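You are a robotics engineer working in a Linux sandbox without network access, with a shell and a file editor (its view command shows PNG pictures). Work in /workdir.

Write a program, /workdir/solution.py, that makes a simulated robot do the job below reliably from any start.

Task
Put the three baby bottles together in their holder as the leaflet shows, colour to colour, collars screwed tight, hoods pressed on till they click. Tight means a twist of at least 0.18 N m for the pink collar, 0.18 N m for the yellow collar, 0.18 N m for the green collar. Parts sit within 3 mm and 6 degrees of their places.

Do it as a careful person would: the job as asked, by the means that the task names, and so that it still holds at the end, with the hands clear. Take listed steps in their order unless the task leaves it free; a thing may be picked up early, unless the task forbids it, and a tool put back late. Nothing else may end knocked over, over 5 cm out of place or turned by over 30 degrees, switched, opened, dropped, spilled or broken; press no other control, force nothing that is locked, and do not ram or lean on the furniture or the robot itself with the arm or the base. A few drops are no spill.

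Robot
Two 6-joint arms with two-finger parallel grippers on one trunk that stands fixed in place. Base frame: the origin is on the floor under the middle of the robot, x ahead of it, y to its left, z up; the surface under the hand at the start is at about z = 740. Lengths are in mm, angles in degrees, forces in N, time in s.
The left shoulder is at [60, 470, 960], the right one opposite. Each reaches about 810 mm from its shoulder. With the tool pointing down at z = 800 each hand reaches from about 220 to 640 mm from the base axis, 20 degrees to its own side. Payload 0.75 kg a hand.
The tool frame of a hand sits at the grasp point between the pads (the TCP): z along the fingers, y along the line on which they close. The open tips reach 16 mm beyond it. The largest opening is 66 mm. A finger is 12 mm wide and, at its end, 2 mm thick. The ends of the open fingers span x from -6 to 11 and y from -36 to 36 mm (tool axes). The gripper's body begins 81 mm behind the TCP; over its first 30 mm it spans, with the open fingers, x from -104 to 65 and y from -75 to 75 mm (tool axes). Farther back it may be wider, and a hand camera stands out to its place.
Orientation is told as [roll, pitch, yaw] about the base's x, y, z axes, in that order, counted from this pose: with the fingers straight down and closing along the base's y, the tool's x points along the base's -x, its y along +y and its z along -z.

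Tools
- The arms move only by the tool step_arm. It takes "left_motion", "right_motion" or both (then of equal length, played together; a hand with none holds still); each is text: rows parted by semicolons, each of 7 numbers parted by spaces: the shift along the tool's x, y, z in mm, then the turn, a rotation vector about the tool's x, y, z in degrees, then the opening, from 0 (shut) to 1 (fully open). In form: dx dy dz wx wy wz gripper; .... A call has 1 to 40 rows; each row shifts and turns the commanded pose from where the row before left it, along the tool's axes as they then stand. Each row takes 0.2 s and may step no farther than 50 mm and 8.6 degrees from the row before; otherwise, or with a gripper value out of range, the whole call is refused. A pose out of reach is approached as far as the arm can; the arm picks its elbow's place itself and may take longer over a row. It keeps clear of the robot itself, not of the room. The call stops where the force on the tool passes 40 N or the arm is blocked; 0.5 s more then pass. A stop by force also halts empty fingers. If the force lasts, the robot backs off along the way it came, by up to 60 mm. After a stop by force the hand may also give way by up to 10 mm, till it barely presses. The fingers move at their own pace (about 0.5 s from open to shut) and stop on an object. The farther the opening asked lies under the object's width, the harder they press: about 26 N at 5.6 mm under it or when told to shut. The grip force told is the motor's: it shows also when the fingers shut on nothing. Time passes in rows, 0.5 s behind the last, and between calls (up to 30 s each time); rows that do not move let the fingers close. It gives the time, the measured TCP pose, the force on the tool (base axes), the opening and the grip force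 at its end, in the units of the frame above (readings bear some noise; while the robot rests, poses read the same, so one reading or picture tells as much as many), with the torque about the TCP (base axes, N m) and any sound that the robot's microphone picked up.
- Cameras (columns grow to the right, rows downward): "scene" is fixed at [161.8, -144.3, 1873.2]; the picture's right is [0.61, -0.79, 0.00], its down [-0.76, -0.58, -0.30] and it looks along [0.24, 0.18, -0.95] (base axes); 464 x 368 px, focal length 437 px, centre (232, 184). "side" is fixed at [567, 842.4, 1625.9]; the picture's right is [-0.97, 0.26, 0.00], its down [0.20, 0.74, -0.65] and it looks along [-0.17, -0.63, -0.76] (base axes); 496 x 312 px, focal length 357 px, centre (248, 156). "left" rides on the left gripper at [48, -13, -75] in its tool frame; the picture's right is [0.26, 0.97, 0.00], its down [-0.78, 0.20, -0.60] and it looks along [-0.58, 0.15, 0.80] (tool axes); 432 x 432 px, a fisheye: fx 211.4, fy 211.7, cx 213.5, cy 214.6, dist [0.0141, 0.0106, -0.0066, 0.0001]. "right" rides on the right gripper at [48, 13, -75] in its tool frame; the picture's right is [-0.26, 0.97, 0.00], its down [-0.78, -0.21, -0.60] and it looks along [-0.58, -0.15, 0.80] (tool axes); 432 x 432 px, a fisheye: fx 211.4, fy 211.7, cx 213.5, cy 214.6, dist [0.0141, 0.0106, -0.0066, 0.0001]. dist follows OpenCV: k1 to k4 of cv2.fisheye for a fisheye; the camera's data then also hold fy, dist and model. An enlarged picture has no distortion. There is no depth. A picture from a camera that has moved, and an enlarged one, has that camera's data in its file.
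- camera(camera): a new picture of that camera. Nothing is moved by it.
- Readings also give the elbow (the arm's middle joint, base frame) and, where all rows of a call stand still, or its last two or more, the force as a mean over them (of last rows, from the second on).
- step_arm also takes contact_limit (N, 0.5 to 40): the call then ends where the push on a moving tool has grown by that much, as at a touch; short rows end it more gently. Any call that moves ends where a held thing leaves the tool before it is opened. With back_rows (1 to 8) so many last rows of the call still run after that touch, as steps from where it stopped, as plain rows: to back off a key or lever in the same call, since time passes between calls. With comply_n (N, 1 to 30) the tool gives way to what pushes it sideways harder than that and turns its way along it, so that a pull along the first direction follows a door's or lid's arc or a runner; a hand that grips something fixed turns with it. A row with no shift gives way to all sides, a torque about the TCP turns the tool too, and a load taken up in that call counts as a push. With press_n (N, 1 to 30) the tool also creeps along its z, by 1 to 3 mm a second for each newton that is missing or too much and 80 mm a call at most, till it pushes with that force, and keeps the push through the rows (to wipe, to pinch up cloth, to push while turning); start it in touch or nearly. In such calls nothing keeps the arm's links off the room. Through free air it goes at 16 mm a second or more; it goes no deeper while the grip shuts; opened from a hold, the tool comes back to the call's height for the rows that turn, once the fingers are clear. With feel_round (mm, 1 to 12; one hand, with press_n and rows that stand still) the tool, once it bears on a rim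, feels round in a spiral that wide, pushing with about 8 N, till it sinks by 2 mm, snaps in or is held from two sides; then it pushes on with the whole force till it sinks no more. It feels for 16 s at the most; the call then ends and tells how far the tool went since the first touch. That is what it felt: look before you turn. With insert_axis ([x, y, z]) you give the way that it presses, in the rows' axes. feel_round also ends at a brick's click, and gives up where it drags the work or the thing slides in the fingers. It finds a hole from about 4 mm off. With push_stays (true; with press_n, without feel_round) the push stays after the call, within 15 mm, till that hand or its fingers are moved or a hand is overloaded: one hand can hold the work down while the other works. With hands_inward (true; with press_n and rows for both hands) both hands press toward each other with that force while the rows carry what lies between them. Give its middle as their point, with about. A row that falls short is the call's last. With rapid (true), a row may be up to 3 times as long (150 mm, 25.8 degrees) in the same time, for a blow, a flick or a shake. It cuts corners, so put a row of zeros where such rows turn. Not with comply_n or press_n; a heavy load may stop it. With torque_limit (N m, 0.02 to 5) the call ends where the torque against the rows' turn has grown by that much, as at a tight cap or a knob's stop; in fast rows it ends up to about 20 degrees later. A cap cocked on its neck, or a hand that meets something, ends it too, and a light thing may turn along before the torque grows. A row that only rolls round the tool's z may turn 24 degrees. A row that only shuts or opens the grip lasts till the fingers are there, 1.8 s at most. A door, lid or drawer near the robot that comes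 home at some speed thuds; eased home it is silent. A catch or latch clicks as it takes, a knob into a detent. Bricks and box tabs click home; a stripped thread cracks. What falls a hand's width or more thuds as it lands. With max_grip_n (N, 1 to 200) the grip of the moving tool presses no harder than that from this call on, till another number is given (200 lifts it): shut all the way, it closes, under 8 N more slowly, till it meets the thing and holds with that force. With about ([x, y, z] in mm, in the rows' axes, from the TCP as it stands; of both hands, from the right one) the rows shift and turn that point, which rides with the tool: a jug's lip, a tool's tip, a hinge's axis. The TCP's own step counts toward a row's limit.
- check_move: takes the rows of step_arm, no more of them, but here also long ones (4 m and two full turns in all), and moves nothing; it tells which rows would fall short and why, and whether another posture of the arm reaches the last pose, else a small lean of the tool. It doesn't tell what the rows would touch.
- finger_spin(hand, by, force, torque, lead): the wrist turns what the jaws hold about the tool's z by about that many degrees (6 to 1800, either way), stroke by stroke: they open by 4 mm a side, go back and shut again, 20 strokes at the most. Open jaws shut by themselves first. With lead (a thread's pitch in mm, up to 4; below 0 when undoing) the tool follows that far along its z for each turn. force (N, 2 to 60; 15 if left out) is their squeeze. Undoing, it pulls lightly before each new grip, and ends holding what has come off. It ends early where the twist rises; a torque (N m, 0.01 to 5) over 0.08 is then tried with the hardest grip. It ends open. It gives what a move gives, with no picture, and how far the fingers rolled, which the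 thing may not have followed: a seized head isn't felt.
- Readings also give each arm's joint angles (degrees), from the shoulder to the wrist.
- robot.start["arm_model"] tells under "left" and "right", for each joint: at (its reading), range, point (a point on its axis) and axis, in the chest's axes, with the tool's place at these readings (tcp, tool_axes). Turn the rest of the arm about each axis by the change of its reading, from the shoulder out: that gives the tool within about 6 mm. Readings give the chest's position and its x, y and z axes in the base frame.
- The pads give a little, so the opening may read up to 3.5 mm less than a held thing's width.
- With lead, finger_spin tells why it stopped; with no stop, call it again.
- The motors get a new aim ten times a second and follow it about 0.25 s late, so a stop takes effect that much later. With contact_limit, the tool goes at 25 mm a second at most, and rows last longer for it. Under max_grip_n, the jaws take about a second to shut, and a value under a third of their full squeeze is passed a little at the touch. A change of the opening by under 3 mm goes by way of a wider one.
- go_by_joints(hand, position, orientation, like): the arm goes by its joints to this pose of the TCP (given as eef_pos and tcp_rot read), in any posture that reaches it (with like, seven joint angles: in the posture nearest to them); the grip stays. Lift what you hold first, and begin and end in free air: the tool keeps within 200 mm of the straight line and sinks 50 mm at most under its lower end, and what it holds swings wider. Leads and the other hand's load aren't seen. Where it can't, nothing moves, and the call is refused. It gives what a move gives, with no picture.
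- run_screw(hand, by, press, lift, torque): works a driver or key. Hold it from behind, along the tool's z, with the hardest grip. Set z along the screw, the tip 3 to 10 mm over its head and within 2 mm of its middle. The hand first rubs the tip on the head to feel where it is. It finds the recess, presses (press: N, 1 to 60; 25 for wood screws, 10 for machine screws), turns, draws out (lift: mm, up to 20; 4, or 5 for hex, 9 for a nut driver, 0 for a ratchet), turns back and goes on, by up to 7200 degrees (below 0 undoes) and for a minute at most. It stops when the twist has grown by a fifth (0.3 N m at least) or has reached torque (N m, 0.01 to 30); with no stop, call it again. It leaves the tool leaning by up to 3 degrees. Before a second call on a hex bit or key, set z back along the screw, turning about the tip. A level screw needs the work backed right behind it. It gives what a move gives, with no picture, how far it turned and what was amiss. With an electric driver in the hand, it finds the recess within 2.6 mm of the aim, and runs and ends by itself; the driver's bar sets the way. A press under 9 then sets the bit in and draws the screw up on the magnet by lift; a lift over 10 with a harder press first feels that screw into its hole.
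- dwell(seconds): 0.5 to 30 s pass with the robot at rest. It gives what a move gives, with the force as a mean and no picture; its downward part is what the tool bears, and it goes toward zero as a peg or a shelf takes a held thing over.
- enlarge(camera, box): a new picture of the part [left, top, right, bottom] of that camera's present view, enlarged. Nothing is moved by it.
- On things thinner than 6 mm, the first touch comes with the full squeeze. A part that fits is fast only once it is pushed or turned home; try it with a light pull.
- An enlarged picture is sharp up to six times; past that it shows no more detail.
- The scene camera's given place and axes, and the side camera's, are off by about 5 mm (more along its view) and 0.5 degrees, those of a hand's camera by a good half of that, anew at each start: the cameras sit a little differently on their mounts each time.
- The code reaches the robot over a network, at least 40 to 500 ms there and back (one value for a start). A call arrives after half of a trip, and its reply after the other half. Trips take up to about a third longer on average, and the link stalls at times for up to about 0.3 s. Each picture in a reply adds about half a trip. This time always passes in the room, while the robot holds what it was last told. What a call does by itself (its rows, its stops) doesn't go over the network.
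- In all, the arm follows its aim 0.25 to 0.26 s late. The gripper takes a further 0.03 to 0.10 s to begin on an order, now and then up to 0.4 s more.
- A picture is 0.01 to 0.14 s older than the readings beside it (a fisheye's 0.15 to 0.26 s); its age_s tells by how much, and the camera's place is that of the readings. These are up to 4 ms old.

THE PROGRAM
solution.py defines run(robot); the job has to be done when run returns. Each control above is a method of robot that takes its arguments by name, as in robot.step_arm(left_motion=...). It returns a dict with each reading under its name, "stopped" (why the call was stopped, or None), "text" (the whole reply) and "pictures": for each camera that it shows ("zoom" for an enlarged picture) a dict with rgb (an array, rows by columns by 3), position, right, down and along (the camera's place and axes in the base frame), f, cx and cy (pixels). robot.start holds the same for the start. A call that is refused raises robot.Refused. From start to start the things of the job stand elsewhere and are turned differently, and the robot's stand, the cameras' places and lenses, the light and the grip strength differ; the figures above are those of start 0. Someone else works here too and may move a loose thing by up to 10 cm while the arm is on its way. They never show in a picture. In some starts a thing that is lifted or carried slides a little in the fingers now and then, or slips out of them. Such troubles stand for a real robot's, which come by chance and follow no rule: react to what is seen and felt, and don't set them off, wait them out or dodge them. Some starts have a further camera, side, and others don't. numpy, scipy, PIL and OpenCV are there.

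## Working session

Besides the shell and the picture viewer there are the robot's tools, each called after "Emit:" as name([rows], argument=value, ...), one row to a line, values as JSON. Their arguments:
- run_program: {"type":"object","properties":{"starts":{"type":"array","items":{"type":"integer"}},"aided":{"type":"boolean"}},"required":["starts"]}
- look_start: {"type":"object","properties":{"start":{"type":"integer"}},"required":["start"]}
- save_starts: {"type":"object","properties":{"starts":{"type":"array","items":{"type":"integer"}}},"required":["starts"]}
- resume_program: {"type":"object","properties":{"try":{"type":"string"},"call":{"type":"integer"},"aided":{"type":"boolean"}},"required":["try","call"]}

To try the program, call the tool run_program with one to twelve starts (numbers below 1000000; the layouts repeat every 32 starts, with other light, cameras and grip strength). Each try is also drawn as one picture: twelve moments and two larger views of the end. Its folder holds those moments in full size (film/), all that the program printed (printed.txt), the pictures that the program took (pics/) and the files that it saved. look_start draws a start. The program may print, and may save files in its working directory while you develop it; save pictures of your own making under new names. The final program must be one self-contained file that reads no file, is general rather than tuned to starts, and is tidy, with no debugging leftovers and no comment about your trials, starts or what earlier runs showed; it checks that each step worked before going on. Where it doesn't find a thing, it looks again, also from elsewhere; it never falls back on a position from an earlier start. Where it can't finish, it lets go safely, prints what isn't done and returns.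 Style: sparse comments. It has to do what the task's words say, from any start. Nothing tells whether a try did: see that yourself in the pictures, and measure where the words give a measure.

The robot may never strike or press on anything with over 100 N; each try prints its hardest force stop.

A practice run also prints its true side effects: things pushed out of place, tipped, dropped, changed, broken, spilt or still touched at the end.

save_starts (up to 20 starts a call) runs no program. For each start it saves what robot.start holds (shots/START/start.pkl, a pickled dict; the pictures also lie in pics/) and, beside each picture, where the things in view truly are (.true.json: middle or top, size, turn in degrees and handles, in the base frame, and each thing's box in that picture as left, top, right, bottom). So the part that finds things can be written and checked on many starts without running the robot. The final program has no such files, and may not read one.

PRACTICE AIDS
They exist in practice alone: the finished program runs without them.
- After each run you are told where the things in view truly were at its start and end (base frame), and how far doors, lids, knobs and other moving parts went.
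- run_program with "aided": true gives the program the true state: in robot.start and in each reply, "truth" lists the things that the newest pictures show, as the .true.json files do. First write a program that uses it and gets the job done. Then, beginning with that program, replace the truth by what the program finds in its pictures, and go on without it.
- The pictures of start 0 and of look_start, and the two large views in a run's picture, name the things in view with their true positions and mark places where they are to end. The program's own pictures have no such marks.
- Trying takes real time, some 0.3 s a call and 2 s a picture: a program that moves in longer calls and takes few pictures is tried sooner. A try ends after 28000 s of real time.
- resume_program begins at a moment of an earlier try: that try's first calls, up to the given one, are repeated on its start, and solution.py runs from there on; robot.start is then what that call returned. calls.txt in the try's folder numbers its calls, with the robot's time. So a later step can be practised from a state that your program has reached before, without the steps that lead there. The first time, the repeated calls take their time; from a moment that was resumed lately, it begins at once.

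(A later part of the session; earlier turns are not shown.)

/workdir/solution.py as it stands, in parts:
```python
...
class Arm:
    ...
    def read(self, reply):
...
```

Emit:
run_program(starts=[166,198,195,203,193,201], aided=true)

```text
start 166: the program ran to its end; ended at 1154 s after 578 calls; force stops 0; side effects: none; picture: runs/035_start166/film.png
truly, at the start (base frame, mm): bottle holder middle [474.0, 164.0, 759.0], turned 97.0 degrees; pink-banded feeding bottle middle [662.0, 351.0, 792.0], turned -81.0 degrees; vent tube middle [655.0, 211.0, 774.0], turned -46.0 degrees; teat middle [584.0, -172.0, 759.0], turned -109.0 degrees; yellow-banded feeding bottle middle [491.0, 587.0, 792.0], turned -158.0 degrees; vent tube middle [436.0, 436.0, 774.0], turned 6.0 degrees; teat middle [334.0, 43.0, 759.0], turned -81.0 degrees; green-banded feeding bottle middle [333.0, 301.0, 792.0], turned -172.0 degrees; vent tube middle [326.0, 405.0, 774.0], turned -126.0 degrees; teat middle [401.0, -150.0, 759.0], turned 165.0 degrees; pink collar middle [447.0, -324.0, 752.0], turned -66.0 degrees; pink hood middle [625.0, -46.0, 764.0], turned 39.0 degrees; yellow collar middle [351.0, -236.0, 752.0], turned -29.0 degrees; yellow hood middle [530.0, -71.0, 764.0], turned 92.0 degrees; green collar middle [637.0, 52.0, 752.0], turned 86.0 degrees; green hood middle [327.0, 181.0, 764.0], turned 5.0 degrees
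truly, at the end (base frame, mm): bottle holder middle [474.0, 164.0, 759.0], turned 97.0 degrees; pink-banded feeding bottle middle [485.0, 77.0, 804.0], turned -157.0 degrees; vent tube middle [485.0, 77.0, 834.0], turned -86.0 degrees; teat middle [485.0, 77.0, 883.0], turned -66.0 degrees; yellow-banded feeding bottle middle [473.0, 165.0, 804.0], turned 150.0 degrees; vent tube middle [473.0, 165.0, 834.0], turned -19.0 degrees; teat middle [463.0, 251.0, 883.0], turned -52.0 degrees; green-banded feeding bottle middle [463.0, 251.0, 804.0], turned -166.0 degrees; vent tube middle [463.0, 251.0, 834.0], turned -156.0 degrees; teat middle [473.0, 165.0, 883.0], turned -147.0 degrees; pink collar middle [485.0, 77.0, 857.0], turned 151.0 degrees; pink hood middle [485.0, 77.0, 887.0], turned 87.0 degrees; yellow collar middle [473.0, 165.0, 857.0], turned -162.0 degrees; yellow hood middle [473.0, 165.0, 887.0], turned 152.0 degrees; green collar middle [463.0, 251.0, 857.0], turned -156.0 degrees; green hood middle [463.0, 251.0, 887.0], turned 17.0 degrees
All three bottles are assembled.

start 198: the program ran to its end; ended at 1243 s after 563 calls; force stops 0; side effects: none; picture: runs/035_start198/film.png
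truly, at the start (base frame, mm): bottle holder middle [474.0, 164.0, 759.0], turned 97.0 degrees; pink-banded feeding bottle middle [662.0, 351.0, 792.0], turned -81.0 degrees; vent tube middle [655.0, 211.0, 774.0], turned -46.0 degrees; teat middle [584.0, -172.0, 759.0], turned -109.0 degrees; yellow-banded feeding bottle middle [491.0, 587.0, 792.0], turned -158.0 degrees; vent tube middle [436.0, 436.0, 774.0], turned 6.0 degrees; teat middle [334.0, 43.0, 759.0], turned -81.0 degrees; green-banded feeding bottle middle [333.0, 301.0, 792.0], turned -172.0 degrees; vent tube middle [326.0, 405.0, 774.0], turned -126.0 degrees; teat middle [401.0, -150.0, 759.0], turned 165.0 degrees; pink collar middle [447.0, -324.0, 752.0], turned -66.0 degrees; pink hood middle [625.0, -46.0, 764.0], turned 39.0 degrees; yellow collar middle [351.0, -236.0, 752.0], turned -29.0 degrees; yellow hood middle [530.0, -71.0, 764.0], turned 92.0 degrees; green collar middle [637.0, 52.0, 752.0], turned 86.0 degrees; green hood middle [327.0, 181.0, 764.0], turned 5.0 degrees
truly, at the end (base frame, mm): bottle holder middle [474.0, 164.0, 759.0], turned 97.0 degrees; pink-banded feeding bottle middle [486.0, 77.0, 804.0], turned -156.0 degrees; vent tube middle [485.0, 77.0, 834.0], turned -97.0 degrees; teat middle [486.0, 77.0, 883.0], turned -67.0 degrees; yellow-banded feeding bottle middle [474.0, 164.0, 804.0], turned 124.0 degrees; vent tube middle [474.0, 164.0, 834.0], turned -50.0 degrees; teat middle [463.0, 253.0, 883.0], turned -52.0 degrees; green-banded feeding bottle middle [463.0, 252.0, 804.0], turned -167.0 degrees; vent tube middle [463.0, 252.0, 834.0], turned -144.0 degrees; teat middle [474.0, 164.0, 883.0], turned 166.0 degrees; pink collar middle [486.0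, 77.0, 857.0], turned 152.0 degrees; pink hood middle [486.0, 77.0, 887.0], turned 51.0 degrees; yellow collar middle [474.0, 164.0, 857.0], turned 173.0 degrees; yellow hood middle [474.0, 164.0, 887.0], turned 139.0 degrees; green collar middle [463.0, 252.0, 857.0], turned -133.0 degrees; green hood middle [463.0, 252.0, 887.0], turned 30.0 degrees
All three bottles are assembled.

start 195: the program ran to its end; ended at 1222 s after 610 calls; force stops 0; side effects: none; picture: runs/035_start195/film.png
truly, at the start (base frame, mm): bottle holder middle [520.0, 300.0, 759.0], turned -90.0 degrees; pink-banded feeding bottle middle [440.0, 640.0, 792.0], turned 46.0 degrees; vent tube middle [341.0, 634.0, 774.0], turned -70.0 degrees; teat middle [494.0, -146.0, 759.0], turned 48.0 degrees; yellow-banded feeding bottle middle [467.0, 762.0, 792.0], turned -67.0 degrees; vent tube middle [675.0, 649.0, 774.0], turned -110.0 degrees; teat middle [299.0, 206.0, 759.0], turned 64.0 degrees; green-banded feeding bottle middle [407.0, 508.0, 792.0], turned -76.0 degrees; vent tube middle [408.0, 425.0, 774.0], turned 153.0 degrees; teat middle [479.0, -29.0, 759.0], turned 120.0 degrees; pink collar middle [592.0, -60.0, 752.0], turned 99.0 degrees; pink hood middle [500.0, 89.0, 764.0], turned 1.0 degrees; yellow collar middle [350.0, 303.0, 752.0], turned -15.0 degrees; yellow hood middle [405.0, -1.0, 764.0], turned -13.0 degrees; green collar middle [381.0, 215.0, 752.0], turned 51.0 degrees; green hood middle [632.0, 183.0, 764.0], turned 73.0 degrees
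truly, at the end (base frame, mm): bottle holder middle [519.0, 300.0, 759.0], turned -90.0 degrees; pink-banded feeding bottle middle [519.0, 387.0, 804.0], turned 3.0 degrees; vent tube middle [519.0, 387.0, 834.0], turned -124.0 degrees; teat middle [519.0, 212.0, 883.0], turned 153.0 degrees; yellow-banded feeding bottle middle [519.0, 300.0, 804.0], turned -93.0 degrees; vent tube middle [519.0, 212.0, 834.0], turned 152.0 degrees; teat middle [519.0, 300.0, 883.0], turned 62.0 degrees; green-banded feeding bottle middle [519.0, 212.0, 804.0], turned -131.0 degrees; vent tube middle [519.0, 300.0, 834.0], turned 116.0 degrees; teat middle [519.0, 387.0, 883.0], turned 142.0 degrees; pink collar middle [519.0, 387.0, 857.0], turned 45.0 degrees; pink hood middle [519.0, 387.0, 887.0], turned 25.0 degrees; yellow collar middle [519.0, 300.0, 857.0], turned 145.0 degrees; yellow hood middle [519.0, 300.0, 887.0], turned 11.0 degrees; green collar middle [519.0, 212.0, 857.0], turned -29.0 degrees; green hood middle [519.0, 212.0, 887.0], turned 71.0 degrees
collar ERR Changed('the pink collar has moved')
hood put at lean 30 cpu 4 -> loose [324. 128. 764.] 0 hoo(321 135 740 y59 t0)
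teat put at lean 30 cpu 4 -> loose [406.  88. 759.] 0 tea(404 95 740 y117 t0)
collar put at lean 45 cpu 4 -> loose [ 212. -101.  767.] 94 
vent put at lean 15 cpu 4 -> loose [286.   9. 753.] 73 tub(284 16 720 y162 t75)
bottle put at lean 15 cpu 4 -> loose [ 326. -124.  793.] 0 bot(326 -117 740 y-118 t0)
All three bottles are assembled.

start 203: the program ran to its end; ended at 1990 s after 825 calls; force stops 0; side effects: none; picture: runs/035_start203/film.png
truly, at the start (base frame, mm): bottle holder middle [442.0, 126.0, 759.0], turned 85.0 degrees; pink-banded feeding bottle middle [284.0, 266.0, 792.0], turned 110.0 degrees; vent tube middle [595.0, 589.0, 774.0], turned 42.0 degrees; teat middle [528.0, -228.0, 759.0], turned 13.0 degrees; yellow-banded feeding bottle middle [429.0, 436.0, 792.0], turned 110.0 degrees; vent tube middle [349.0, 579.0, 774.0], turned 147.0 degrees; teat middle [631.0, -131.0, 759.0], turned 124.0 degrees; green-banded feeding bottle middle [620.0, 485.0, 792.0], turned 131.0 degrees; vent tube middle [292.0, 446.0, 774.0], turned -18.0 degrees; teat middle [284.0, -120.0, 759.0], turned -161.0 degrees; pink collar middle [312.0, 122.0, 752.0], turned 139.0 degrees; pink hood middle [456.0, -131.0, 764.0], turned 16.0 degrees; yellow collar middle [345.0, -297.0, 752.0], turned -31.0 degrees; yellow hood middle [551.0, -96.0, 764.0], turned 111.0 degrees; green collar middle [440.0, -315.0, 752.0], turned -3.0 degrees; green hood middle [561.0, 62.0, 764.0], turned 26.0 degrees
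truly, at the end (base frame, mm): bottle holder middle [442.0, 126.0, 759.0], turned 85.0 degrees; pink-banded feeding bottle middle [435.0, 39.0, 804.0], turned 172.0 degrees; vent tube middle [435.0, 39.0, 834.0], turned 111.0 degrees; teat middle [435.0, 40.0, 883.0], turned 30.0 degrees; yellow-banded feeding bottle middle [441.0, 126.0, 804.0], turned 42.0 degrees; vent tube middle [441.0, 126.0, 834.0], turned 79.0 degrees; teat middle [441.0, 126.0, 883.0], turned 141.0 degrees; green-banded feeding bottle middle [449.0, 214.0, 804.0], turned 70.0 degrees; vent tube middle [449.0, 215.0, 834.0], turned -80.0 degrees; teat middle [449.0, 215.0, 883.0], turned -127.0 degrees; pink collar middle [435.0, 39.0, 857.0], turned -150.0 degrees; pink hood middle [435.0, 39.0, 887.0], turned 28.0 degrees; yellow collar middle [441.0, 126.0, 857.0], turned -161.0 degrees; yellow hood middle [441.0, 126.0, 887.0], turned 128.0 degrees; green collar middle [449.0, 214.0, 857.0], turned -154.0 degrees; green hood middle [449.0, 214.0, 887.0], turned 13.0 degrees
collar put at lean 30 cpu 4 -> loose [292.  -4. 753.] 0 col(291 -1 740 y145 t0)
hood put at lean 30 cpu 3 -> loose [ 343. -182.  764.] 0 hoo(345 -178 740 y90 t0)
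teat put at lean 30 cpu 4 -> loose [281. 115. 760.] 0 tea(278 119 740 y-114 t0)
collar put at lean 45 cpu 4 -> loose [ 279. -101.  753.] 0 col(280 -98 740 y21 t0)
vent put at lean 15 cpu 4 -> loose [288.  12. 753.] 76 tub(286 16 718 y-12 t75)
bottle ERR Trouble('there is no place for the bottle')
Trying again: the bottle slipped out of the fingers.
Trying again: the left hand is blocked.
Trying again: the left hand is blocked.
Trying again: the left hand is blocked.
Trying again: the yellow collar has turned in the fingers.
Trying again: the yellow collar has turned in the fingers.
All three bottles are assembled.

start 193: the program ran to its end; ended at 1671 s after 720 calls; force stops 0; side effects: none; picture: runs/035_start193/film.png
truly, at the start (base frame, mm): bottle holder middle [523.0, 178.0, 759.0], turned -90.0 degrees; pink-banded feeding bottle middle [316.0, 510.0, 792.0], turned 99.0 degrees; vent tube middle [379.0, 603.0, 774.0], turned -98.0 degrees; teat middle [307.0, -90.0, 759.0], turned 27.0 degrees; yellow-banded feeding bottle middle [409.0, 348.0, 792.0], turned -12.0 degrees; vent tube middle [466.0, 539.0, 774.0], turned -170.0 degrees; teat middle [316.0, 88.0, 759.0], turned 55.0 degrees; green-banded feeding bottle middle [411.0, 447.0, 792.0], turned -44.0 degrees; vent tube middle [631.0, 272.0, 774.0], turned 173.0 degrees; teat middle [406.0, 59.0, 759.0], turned -22.0 degrees; pink collar middle [420.0, -60.0, 752.0], turned 21.0 degrees; pink hood middle [353.0, 223.0, 764.0], turned 145.0 degrees; yellow collar middle [577.0, -52.0, 752.0], turned -76.0 degrees; yellow hood middle [617.0, 49.0, 764.0], turned 175.0 degrees; green collar middle [572.0, -137.0, 752.0], turned -103.0 degrees; green hood middle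 [525.0, -250.0, 764.0], turned -133.0 degrees
truly, at the end (base frame, mm): bottle holder middle [520.0, 180.0, 759.0], turned -91.0 degrees; pink-banded feeding bottle middle [522.0, 267.0, 804.0], turned 64.0 degrees; vent tube middle [519.0, 180.0, 834.0], turned 180.0 degrees; teat middle [519.0, 91.0, 883.0], turned 65.0 degrees; yellow-banded feeding bottle middle [519.0, 180.0, 804.0], turned 39.0 degrees; vent tube middle [521.0, 267.0, 834.0], turned 154.0 degrees; teat middle [521.0, 267.0, 883.0], turned 80.0 degrees; green-banded feeding bottle middle [518.0, 91.0, 804.0], turned -84.0 degrees; vent tube middle [519.0, 92.0, 834.0], turned -144.0 degrees; teat middle [520.0, 181.0, 883.0], turned -48.0 degrees; pink collar middle [522.0, 267.0, 857.0], turned -149.0 degrees; pink hood middle [522.0, 267.0, 887.0], turned 170.0 degrees; yellow collar middle [519.0, 180.0, 857.0], turned 132.0 degrees; yellow hood middle [519.0, 180.0, 887.0], turned 176.0 degrees; green collar middle [518.0, 91.0, 857.0], turned -55.0 degrees; green hood middle [518.0, 91.0, 887.0], turned 175.0 degrees
collar put at lean 30 cpu 4 -> loose [292. -14. 752.] 0 col(290 -12 740 y-2 t0)
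hood put at lean 30 cpu 3 -> loose [ 392. -133.  764.] 0 hoo(389 -130 740 y141 t0)
teat put at lean 30 cpu 3 -> loose [356. -49. 760.] 0 tea(352 -48 740 y-41 t0)
collar put at lean 45 cpu 3 -> loose [437. -27. 753.] 0 col(433 -25 740 y129 t0)
vent put at lean 15 cpu 4 -> loose [390. 132. 753.] 76 tub(386 134 722 y-178 t75)
bottle put at lean 30 cpu 4 -> loose [ 491. -142.  766.] 90 bot(487 -141 735 y-142 t90)
All three bottles are assembled.

start 201: the program ran to its end; ended at 1475 s after 683 calls; force stops 0; side effects: none; picture: runs/035_start201/film.png
truly, at the start (base frame, mm): bottle holder middle [490.0, 167.0, 759.0], turned -75.0 degrees; pink-banded feeding bottle middle [360.0, 337.0, 792.0], turned 176.0 degrees; vent tube middle [653.0, 488.0, 774.0], turned -19.0 degrees; teat middle [396.0, -190.0, 759.0], turned 56.0 degrees; yellow-banded feeding bottle middle [339.0, 438.0, 792.0], turned 176.0 degrees; vent tube middle [660.0, 268.0, 774.0], turned -126.0 degrees; teat middle [536.0, -92.0, 759.0], turned -169.0 degrees; green-banded feeding bottle middle [452.0, 406.0, 792.0], turned 73.0 degrees; vent tube middle [450.0, 623.0, 774.0], turned 20.0 degrees; teat middle [631.0, -87.0, 759.0], turned 79.0 degrees; pink collar middle [644.0, 49.0, 752.0], turned 115.0 degrees; pink hood middle [471.0, -164.0, 764.0], turned 76.0 degrees; yellow collar middle [341.0, 85.0, 752.0], turned -3.0 degrees; yellow hood middle [572.0, -244.0, 764.0], turned -160.0 degrees; green collar middle [316.0, -104.0, 752.0], turned -65.0 degrees; green hood middle [648.0, 154.0, 764.0], turned 137.0 degrees
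truly, at the end (base frame, mm): bottle holder middle [490.0, 167.0, 759.0], turned -75.0 degrees; pink-banded feeding bottle middle [467.0, 253.0, 804.0], turned 145.0 degrees; vent tube middle [489.0, 167.0, 834.0], turned -86.0 degrees; teat middle [489.0, 167.0, 883.0], turned 79.0 degrees; yellow-banded feeding bottle middle [489.0, 167.0, 804.0], turned 96.0 degrees; vent tube middle [512.0, 82.0, 834.0], turned -113.0 degrees; teat middle [467.0, 252.0, 883.0], turned -159.0 degrees; green-banded feeding bottle middle [511.0, 82.0, 804.0], turned -94.0 degrees; vent tube middle [466.0, 252.0, 834.0], turned -60.0 degrees; teat middle [512.0, 82.0, 883.0], turned 77.0 degrees; pink collar middle [467.0, 253.0, 857.0], turned 67.0 degrees; pink hood middle [467.0, 253.0, 887.0], turned 103.0 degrees; yellow collar middle [489.0, 167.0, 857.0], turned 162.0 degrees; yellow hood middle [489.0, 167.0, 887.0], turned -142.0 degrees; green collar middle [511.0, 82.0, 857.0], turned 115.0 degrees; green hood middle [511.0, 82.0, 887.0], turned 128.0 degrees
collar put at lean 30 cpu 4 -> loose [288.  -4. 753.] 0 col(288 -5 740 y21 t0)
hood put at lean 30 cpu 3 -> loose [400. -92. 764.] 0 hoo(400 -93 740 y-122 t0)
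teat put at lean 30 cpu 4 -> loose [364. -30. 760.] 0 tea(364 -31 740 y-100 t0)
collar put at lean 45 cpu 4 -> loose [302.  92. 753.] 0 col(301 91 740 y-57 t0)
vent put at lean 15 cpu 4 -> loose [363. 182. 753.] 75 tub(360 181 720 y-137 t75)
bottle put at lean 15 cpu 4 -> loose [ 297. -106.  792.] 0 bot(296 -107 740 y-118 t0)
All three bottles are assembled.
```

```bash
cd /workdir; grep -n -E "TAKE|PUT|TROUBLE|examined|>> step_arm (left|right)|held thing" runs/035_start203/trace.txt | sed -n 16,46p | cut -c1-175;  grep -n -B12 -A3 "collar has turned" runs/035_start203/trace.txt | grep -v seen | cut -c1-175; grep -h "confirm" runs/035_start166/trace.txt | awk '{print $3}' | sort -n | head -8 | paste -sd' '
```

```text
110:[143] TAKE bottle [628.4 477.6 739.5] 0 left tilt 30 way 348 cost 1.7
126:[163] PUT bottle [365. -95. 740.] tilt 30 way 300 cost 1.6
132:[184] TAKE bottle [288.  262.9 740.4] 0 left tilt 12 way 312 cost 0.3
139:[192] PUT bottle [435.9  33.5 752. ] tilt 12 way 312 cost 0.4
140:[193]   >> step_arm stopped in row 10 (left hand): the held thing left the tool; the commanded pose is now the measured one
141:[193] TROUBLE the bottle slipped out of the fingers
147:[211] examined bottle 0.86 [253.7 213.8 767.2] 90 -127 bot(251 217 731 y143 t90)
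148:[211] TAKE bottle [364.6 -94.8 740.5] 0 left tilt 18 way 300 cost 1.6
155:[218] PUT bottle [451.6 208.9 752. ] tilt 18 way 324 cost 0.6
164:[229] TAKE bottle [285.2 255.2 767. ] 90 left tilt 90 way 0 cost 0.2
167:[232]   >> step_arm left hand out of reach, approached as far as the arm can: row 2 (row 2: the arm would meet the robot's body; short by 5.0 mm and 0.0 degrees)
168:[234]   >> step_arm left hand out of reach, approached as far as the arm can: row 1 (row 1: the arm would meet the robot's body; short by 6.0 mm and 0.0 degrees)
169:[235]   >> step_arm left hand out of reach, approached as far as the arm can: row 2 (row 2: the arm would meet the robot's body; short by 4.0 mm and 0.0 degrees)
170:[235] TROUBLE the left hand is blocked
171:[237] TAKE bottle [433.9 431.  740.4] 0 left tilt 18 way 12 cost 0.9
178:[244] PUT bottle [443.9 121.2 752. ] tilt 18 way 312 cost 0.6
187:[255] TAKE bottle [284.9 255.2 768.4] 90 left tilt 46 way 0 cost 11.9
188:[256]   >> step_arm left hand out of reach, approached as far as the arm can: row 23 (row 23: the arm would meet the robot's body; short by 9.0 mm and 0.0 degrees)
191:[258]   >> step_arm left hand out of reach, approached as far as the arm can: row 1 (row 1: the arm would meet the robot's body; short by 3.0 mm and 0.0 degrees)
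192:[259]   >> step_arm left hand out of reach, approached as far as the arm can: row 2 (row 2: the arm would meet the robot's body; short by 5.0 mm and 0.0 degrees)
193:[259] TROUBLE the left hand is blocked
194:[261] TAKE bottle [284.9 255.3 767.1] 90 left tilt -90 way 180 cost 2.0
197:[265]   >> step_arm left hand out of reach, approached as far as the arm can: row 4 (row 4: the arm would meet the robot's body; short by 4.0 mm and 0.0 degrees)
198:[266]   >> step_arm left hand out of reach, approached as far as the arm can: row 2 (row 2: the arm would meet the robot's body; short by 9.0 mm and 0.0 degrees)
199:[267]   >> step_arm left hand out of reach, approached as far as the arm can: row 2 (row 2: the arm would meet the robot's body; short by 7.0 mm and 1.0 degrees)
200:[267] TROUBLE the left hand is blocked
201:[269] TAKE bottle [285.1 255.5 766.9] 90 left tilt 120 way 0 cost 3.4
208:[279] PUT bottle [366. 375. 767.] tilt 120 way 0 cost 3.1
214:[291] examined bottle 0.86 [339.1 330.3 766.9] 90 -120 bot(335 335 733 y151 t90)
215:[291] TAKE bottle [365.1 375.3 766.9] 90 left tilt 41 way 0 cost 5.1
222:[299] PUT bottle [435.9  33.5 752. ] tilt 41 way 288 cost 4.0
475-[624] held 0.51 0.56 [0.3 0.2 0.2] [ 0.4  0.4 -0. ] [ 0.   0.1 -0.2] [ 0.2  0.1 -0. ]
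477-[626] held 0.62 0.62 [-0.1 -0.1  0.5] [-0.3 -0.1  0. ] [0. 0. 0.] [0. 0. 0.]
479-[626] settled 0 [ 0.9 -0.2 -0.6] 0.1
480-[627] down [ 0.5 -0.  15. ] [-1.3  1.1  9. ] 
481-[630] held 0.58 0.58 [ 0.1 -0.   0.2] [-0.3 -0.5 -0. ] [0. 0. 0.] [-0.  0. -0.]
483-[630] settled 0 [ 1.2  0.8 -0.8] 0.9
484-[632] down [ 4.1 -0.4  9.8] [ 3.2 -1.2 16.5] 
485-[635] held 0.45 0.54 [-0.5  0.2  2.1] [-0.8 -2.   0. ] [ 1.9 -0.7 -1. ] [-3.2 -7.4 -0. ]
487:[635] TROUBLE the yellow collar has turned in the fingers
489-[647] PUT yellow collar [443.7 121.3 851. ] tilt 0 way 324 cost 0.0
490-[650] held 0.44 0.44 [-0.3  0.2 -0.1] [0.3 0.4 0. ] [0. 0. 0.] [0. 0. 0.]
492-[652] held 0.51 0.51 [ 0.1  0.  -0. ] [ 0.2 -0.1  0. ] [0. 0. 0.] [0. 0. 0.]
494-[652] settled 0 [-0.7 -1.1 -0.1] 0.2
495-[654] down [ 1.9 -2.2 10.9] [ 1.1 -1.4 10.9] 
496-[657] held 0.42 0.46 [-0.2  0.   1.1] [-2.5 -2.4  0. ] [ 2.5 -1.  -1.1] [-3.2 -6.2  0.2]
498:[657] TROUBLE the yellow collar has turned in the fingers
500-[669] PUT yellow collar [290. 105. 740.] tilt -25 way 300 cost 2.6
501-[672] held 0.46 0.52 [-0.6  0.3  0.8] [-0.2  0.2 -0. ] [-1.   1.   0.5] [ 4.5  3.9 -0. ]
0.44 0.50 0.56 0.57 0.62 0.65 0.66 0.67
```

```bash
cd /workdir && ls && cat dev/final.sh && sh dev/final.sh && wc solution.py && python -c "import ast;ast.parse(open('solution.py').read())" && diff -rq src src_035; ls runs 2>/dev/null | tail -3
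```

```text
__pycache__
dev
pics
runs
shots
solution.py
src
src_025
src_026
src_027
src_028
src_029
src_030
src_031
src_033
src_035
start0
#!/bin/bash
cd /workdir
(cat src/*.py | grep -v '#DBG$'; printf '\n\ndef run(robot):\n    Job(robot).run()\n') > solution.py; python3 -m py_compile solution.py
 1989 11940 95726 solution.py
035_start198
035_start201
035_start203
```

```bash
cd /workdir && cp -r src src_036 && cp solution.py src_036/final.txt && grep -n "DBG\|truth\|open(\|pickle\|x_askew" solution.py | head; tail -20 solution.py
```

```text
        try:
            self.work()
        except Exception as error:
            print('Stopping: %r' % error)
        missing = list(self.missing())
        if missing:
            with suppress(*refusals):
                self.free_hands()
        for arm in self.world.arms:
            for _ in range(3):
                with suppress(*refusals):
                    if arm.held:
                        self.set_aside(arm)
            with suppress(*refusals):
                self.park(arm)
        print('Not done: %s.' % ', '.join(missing) if missing else 'All three bottles are assembled.')


def run(robot):
    Job(robot).run()
```

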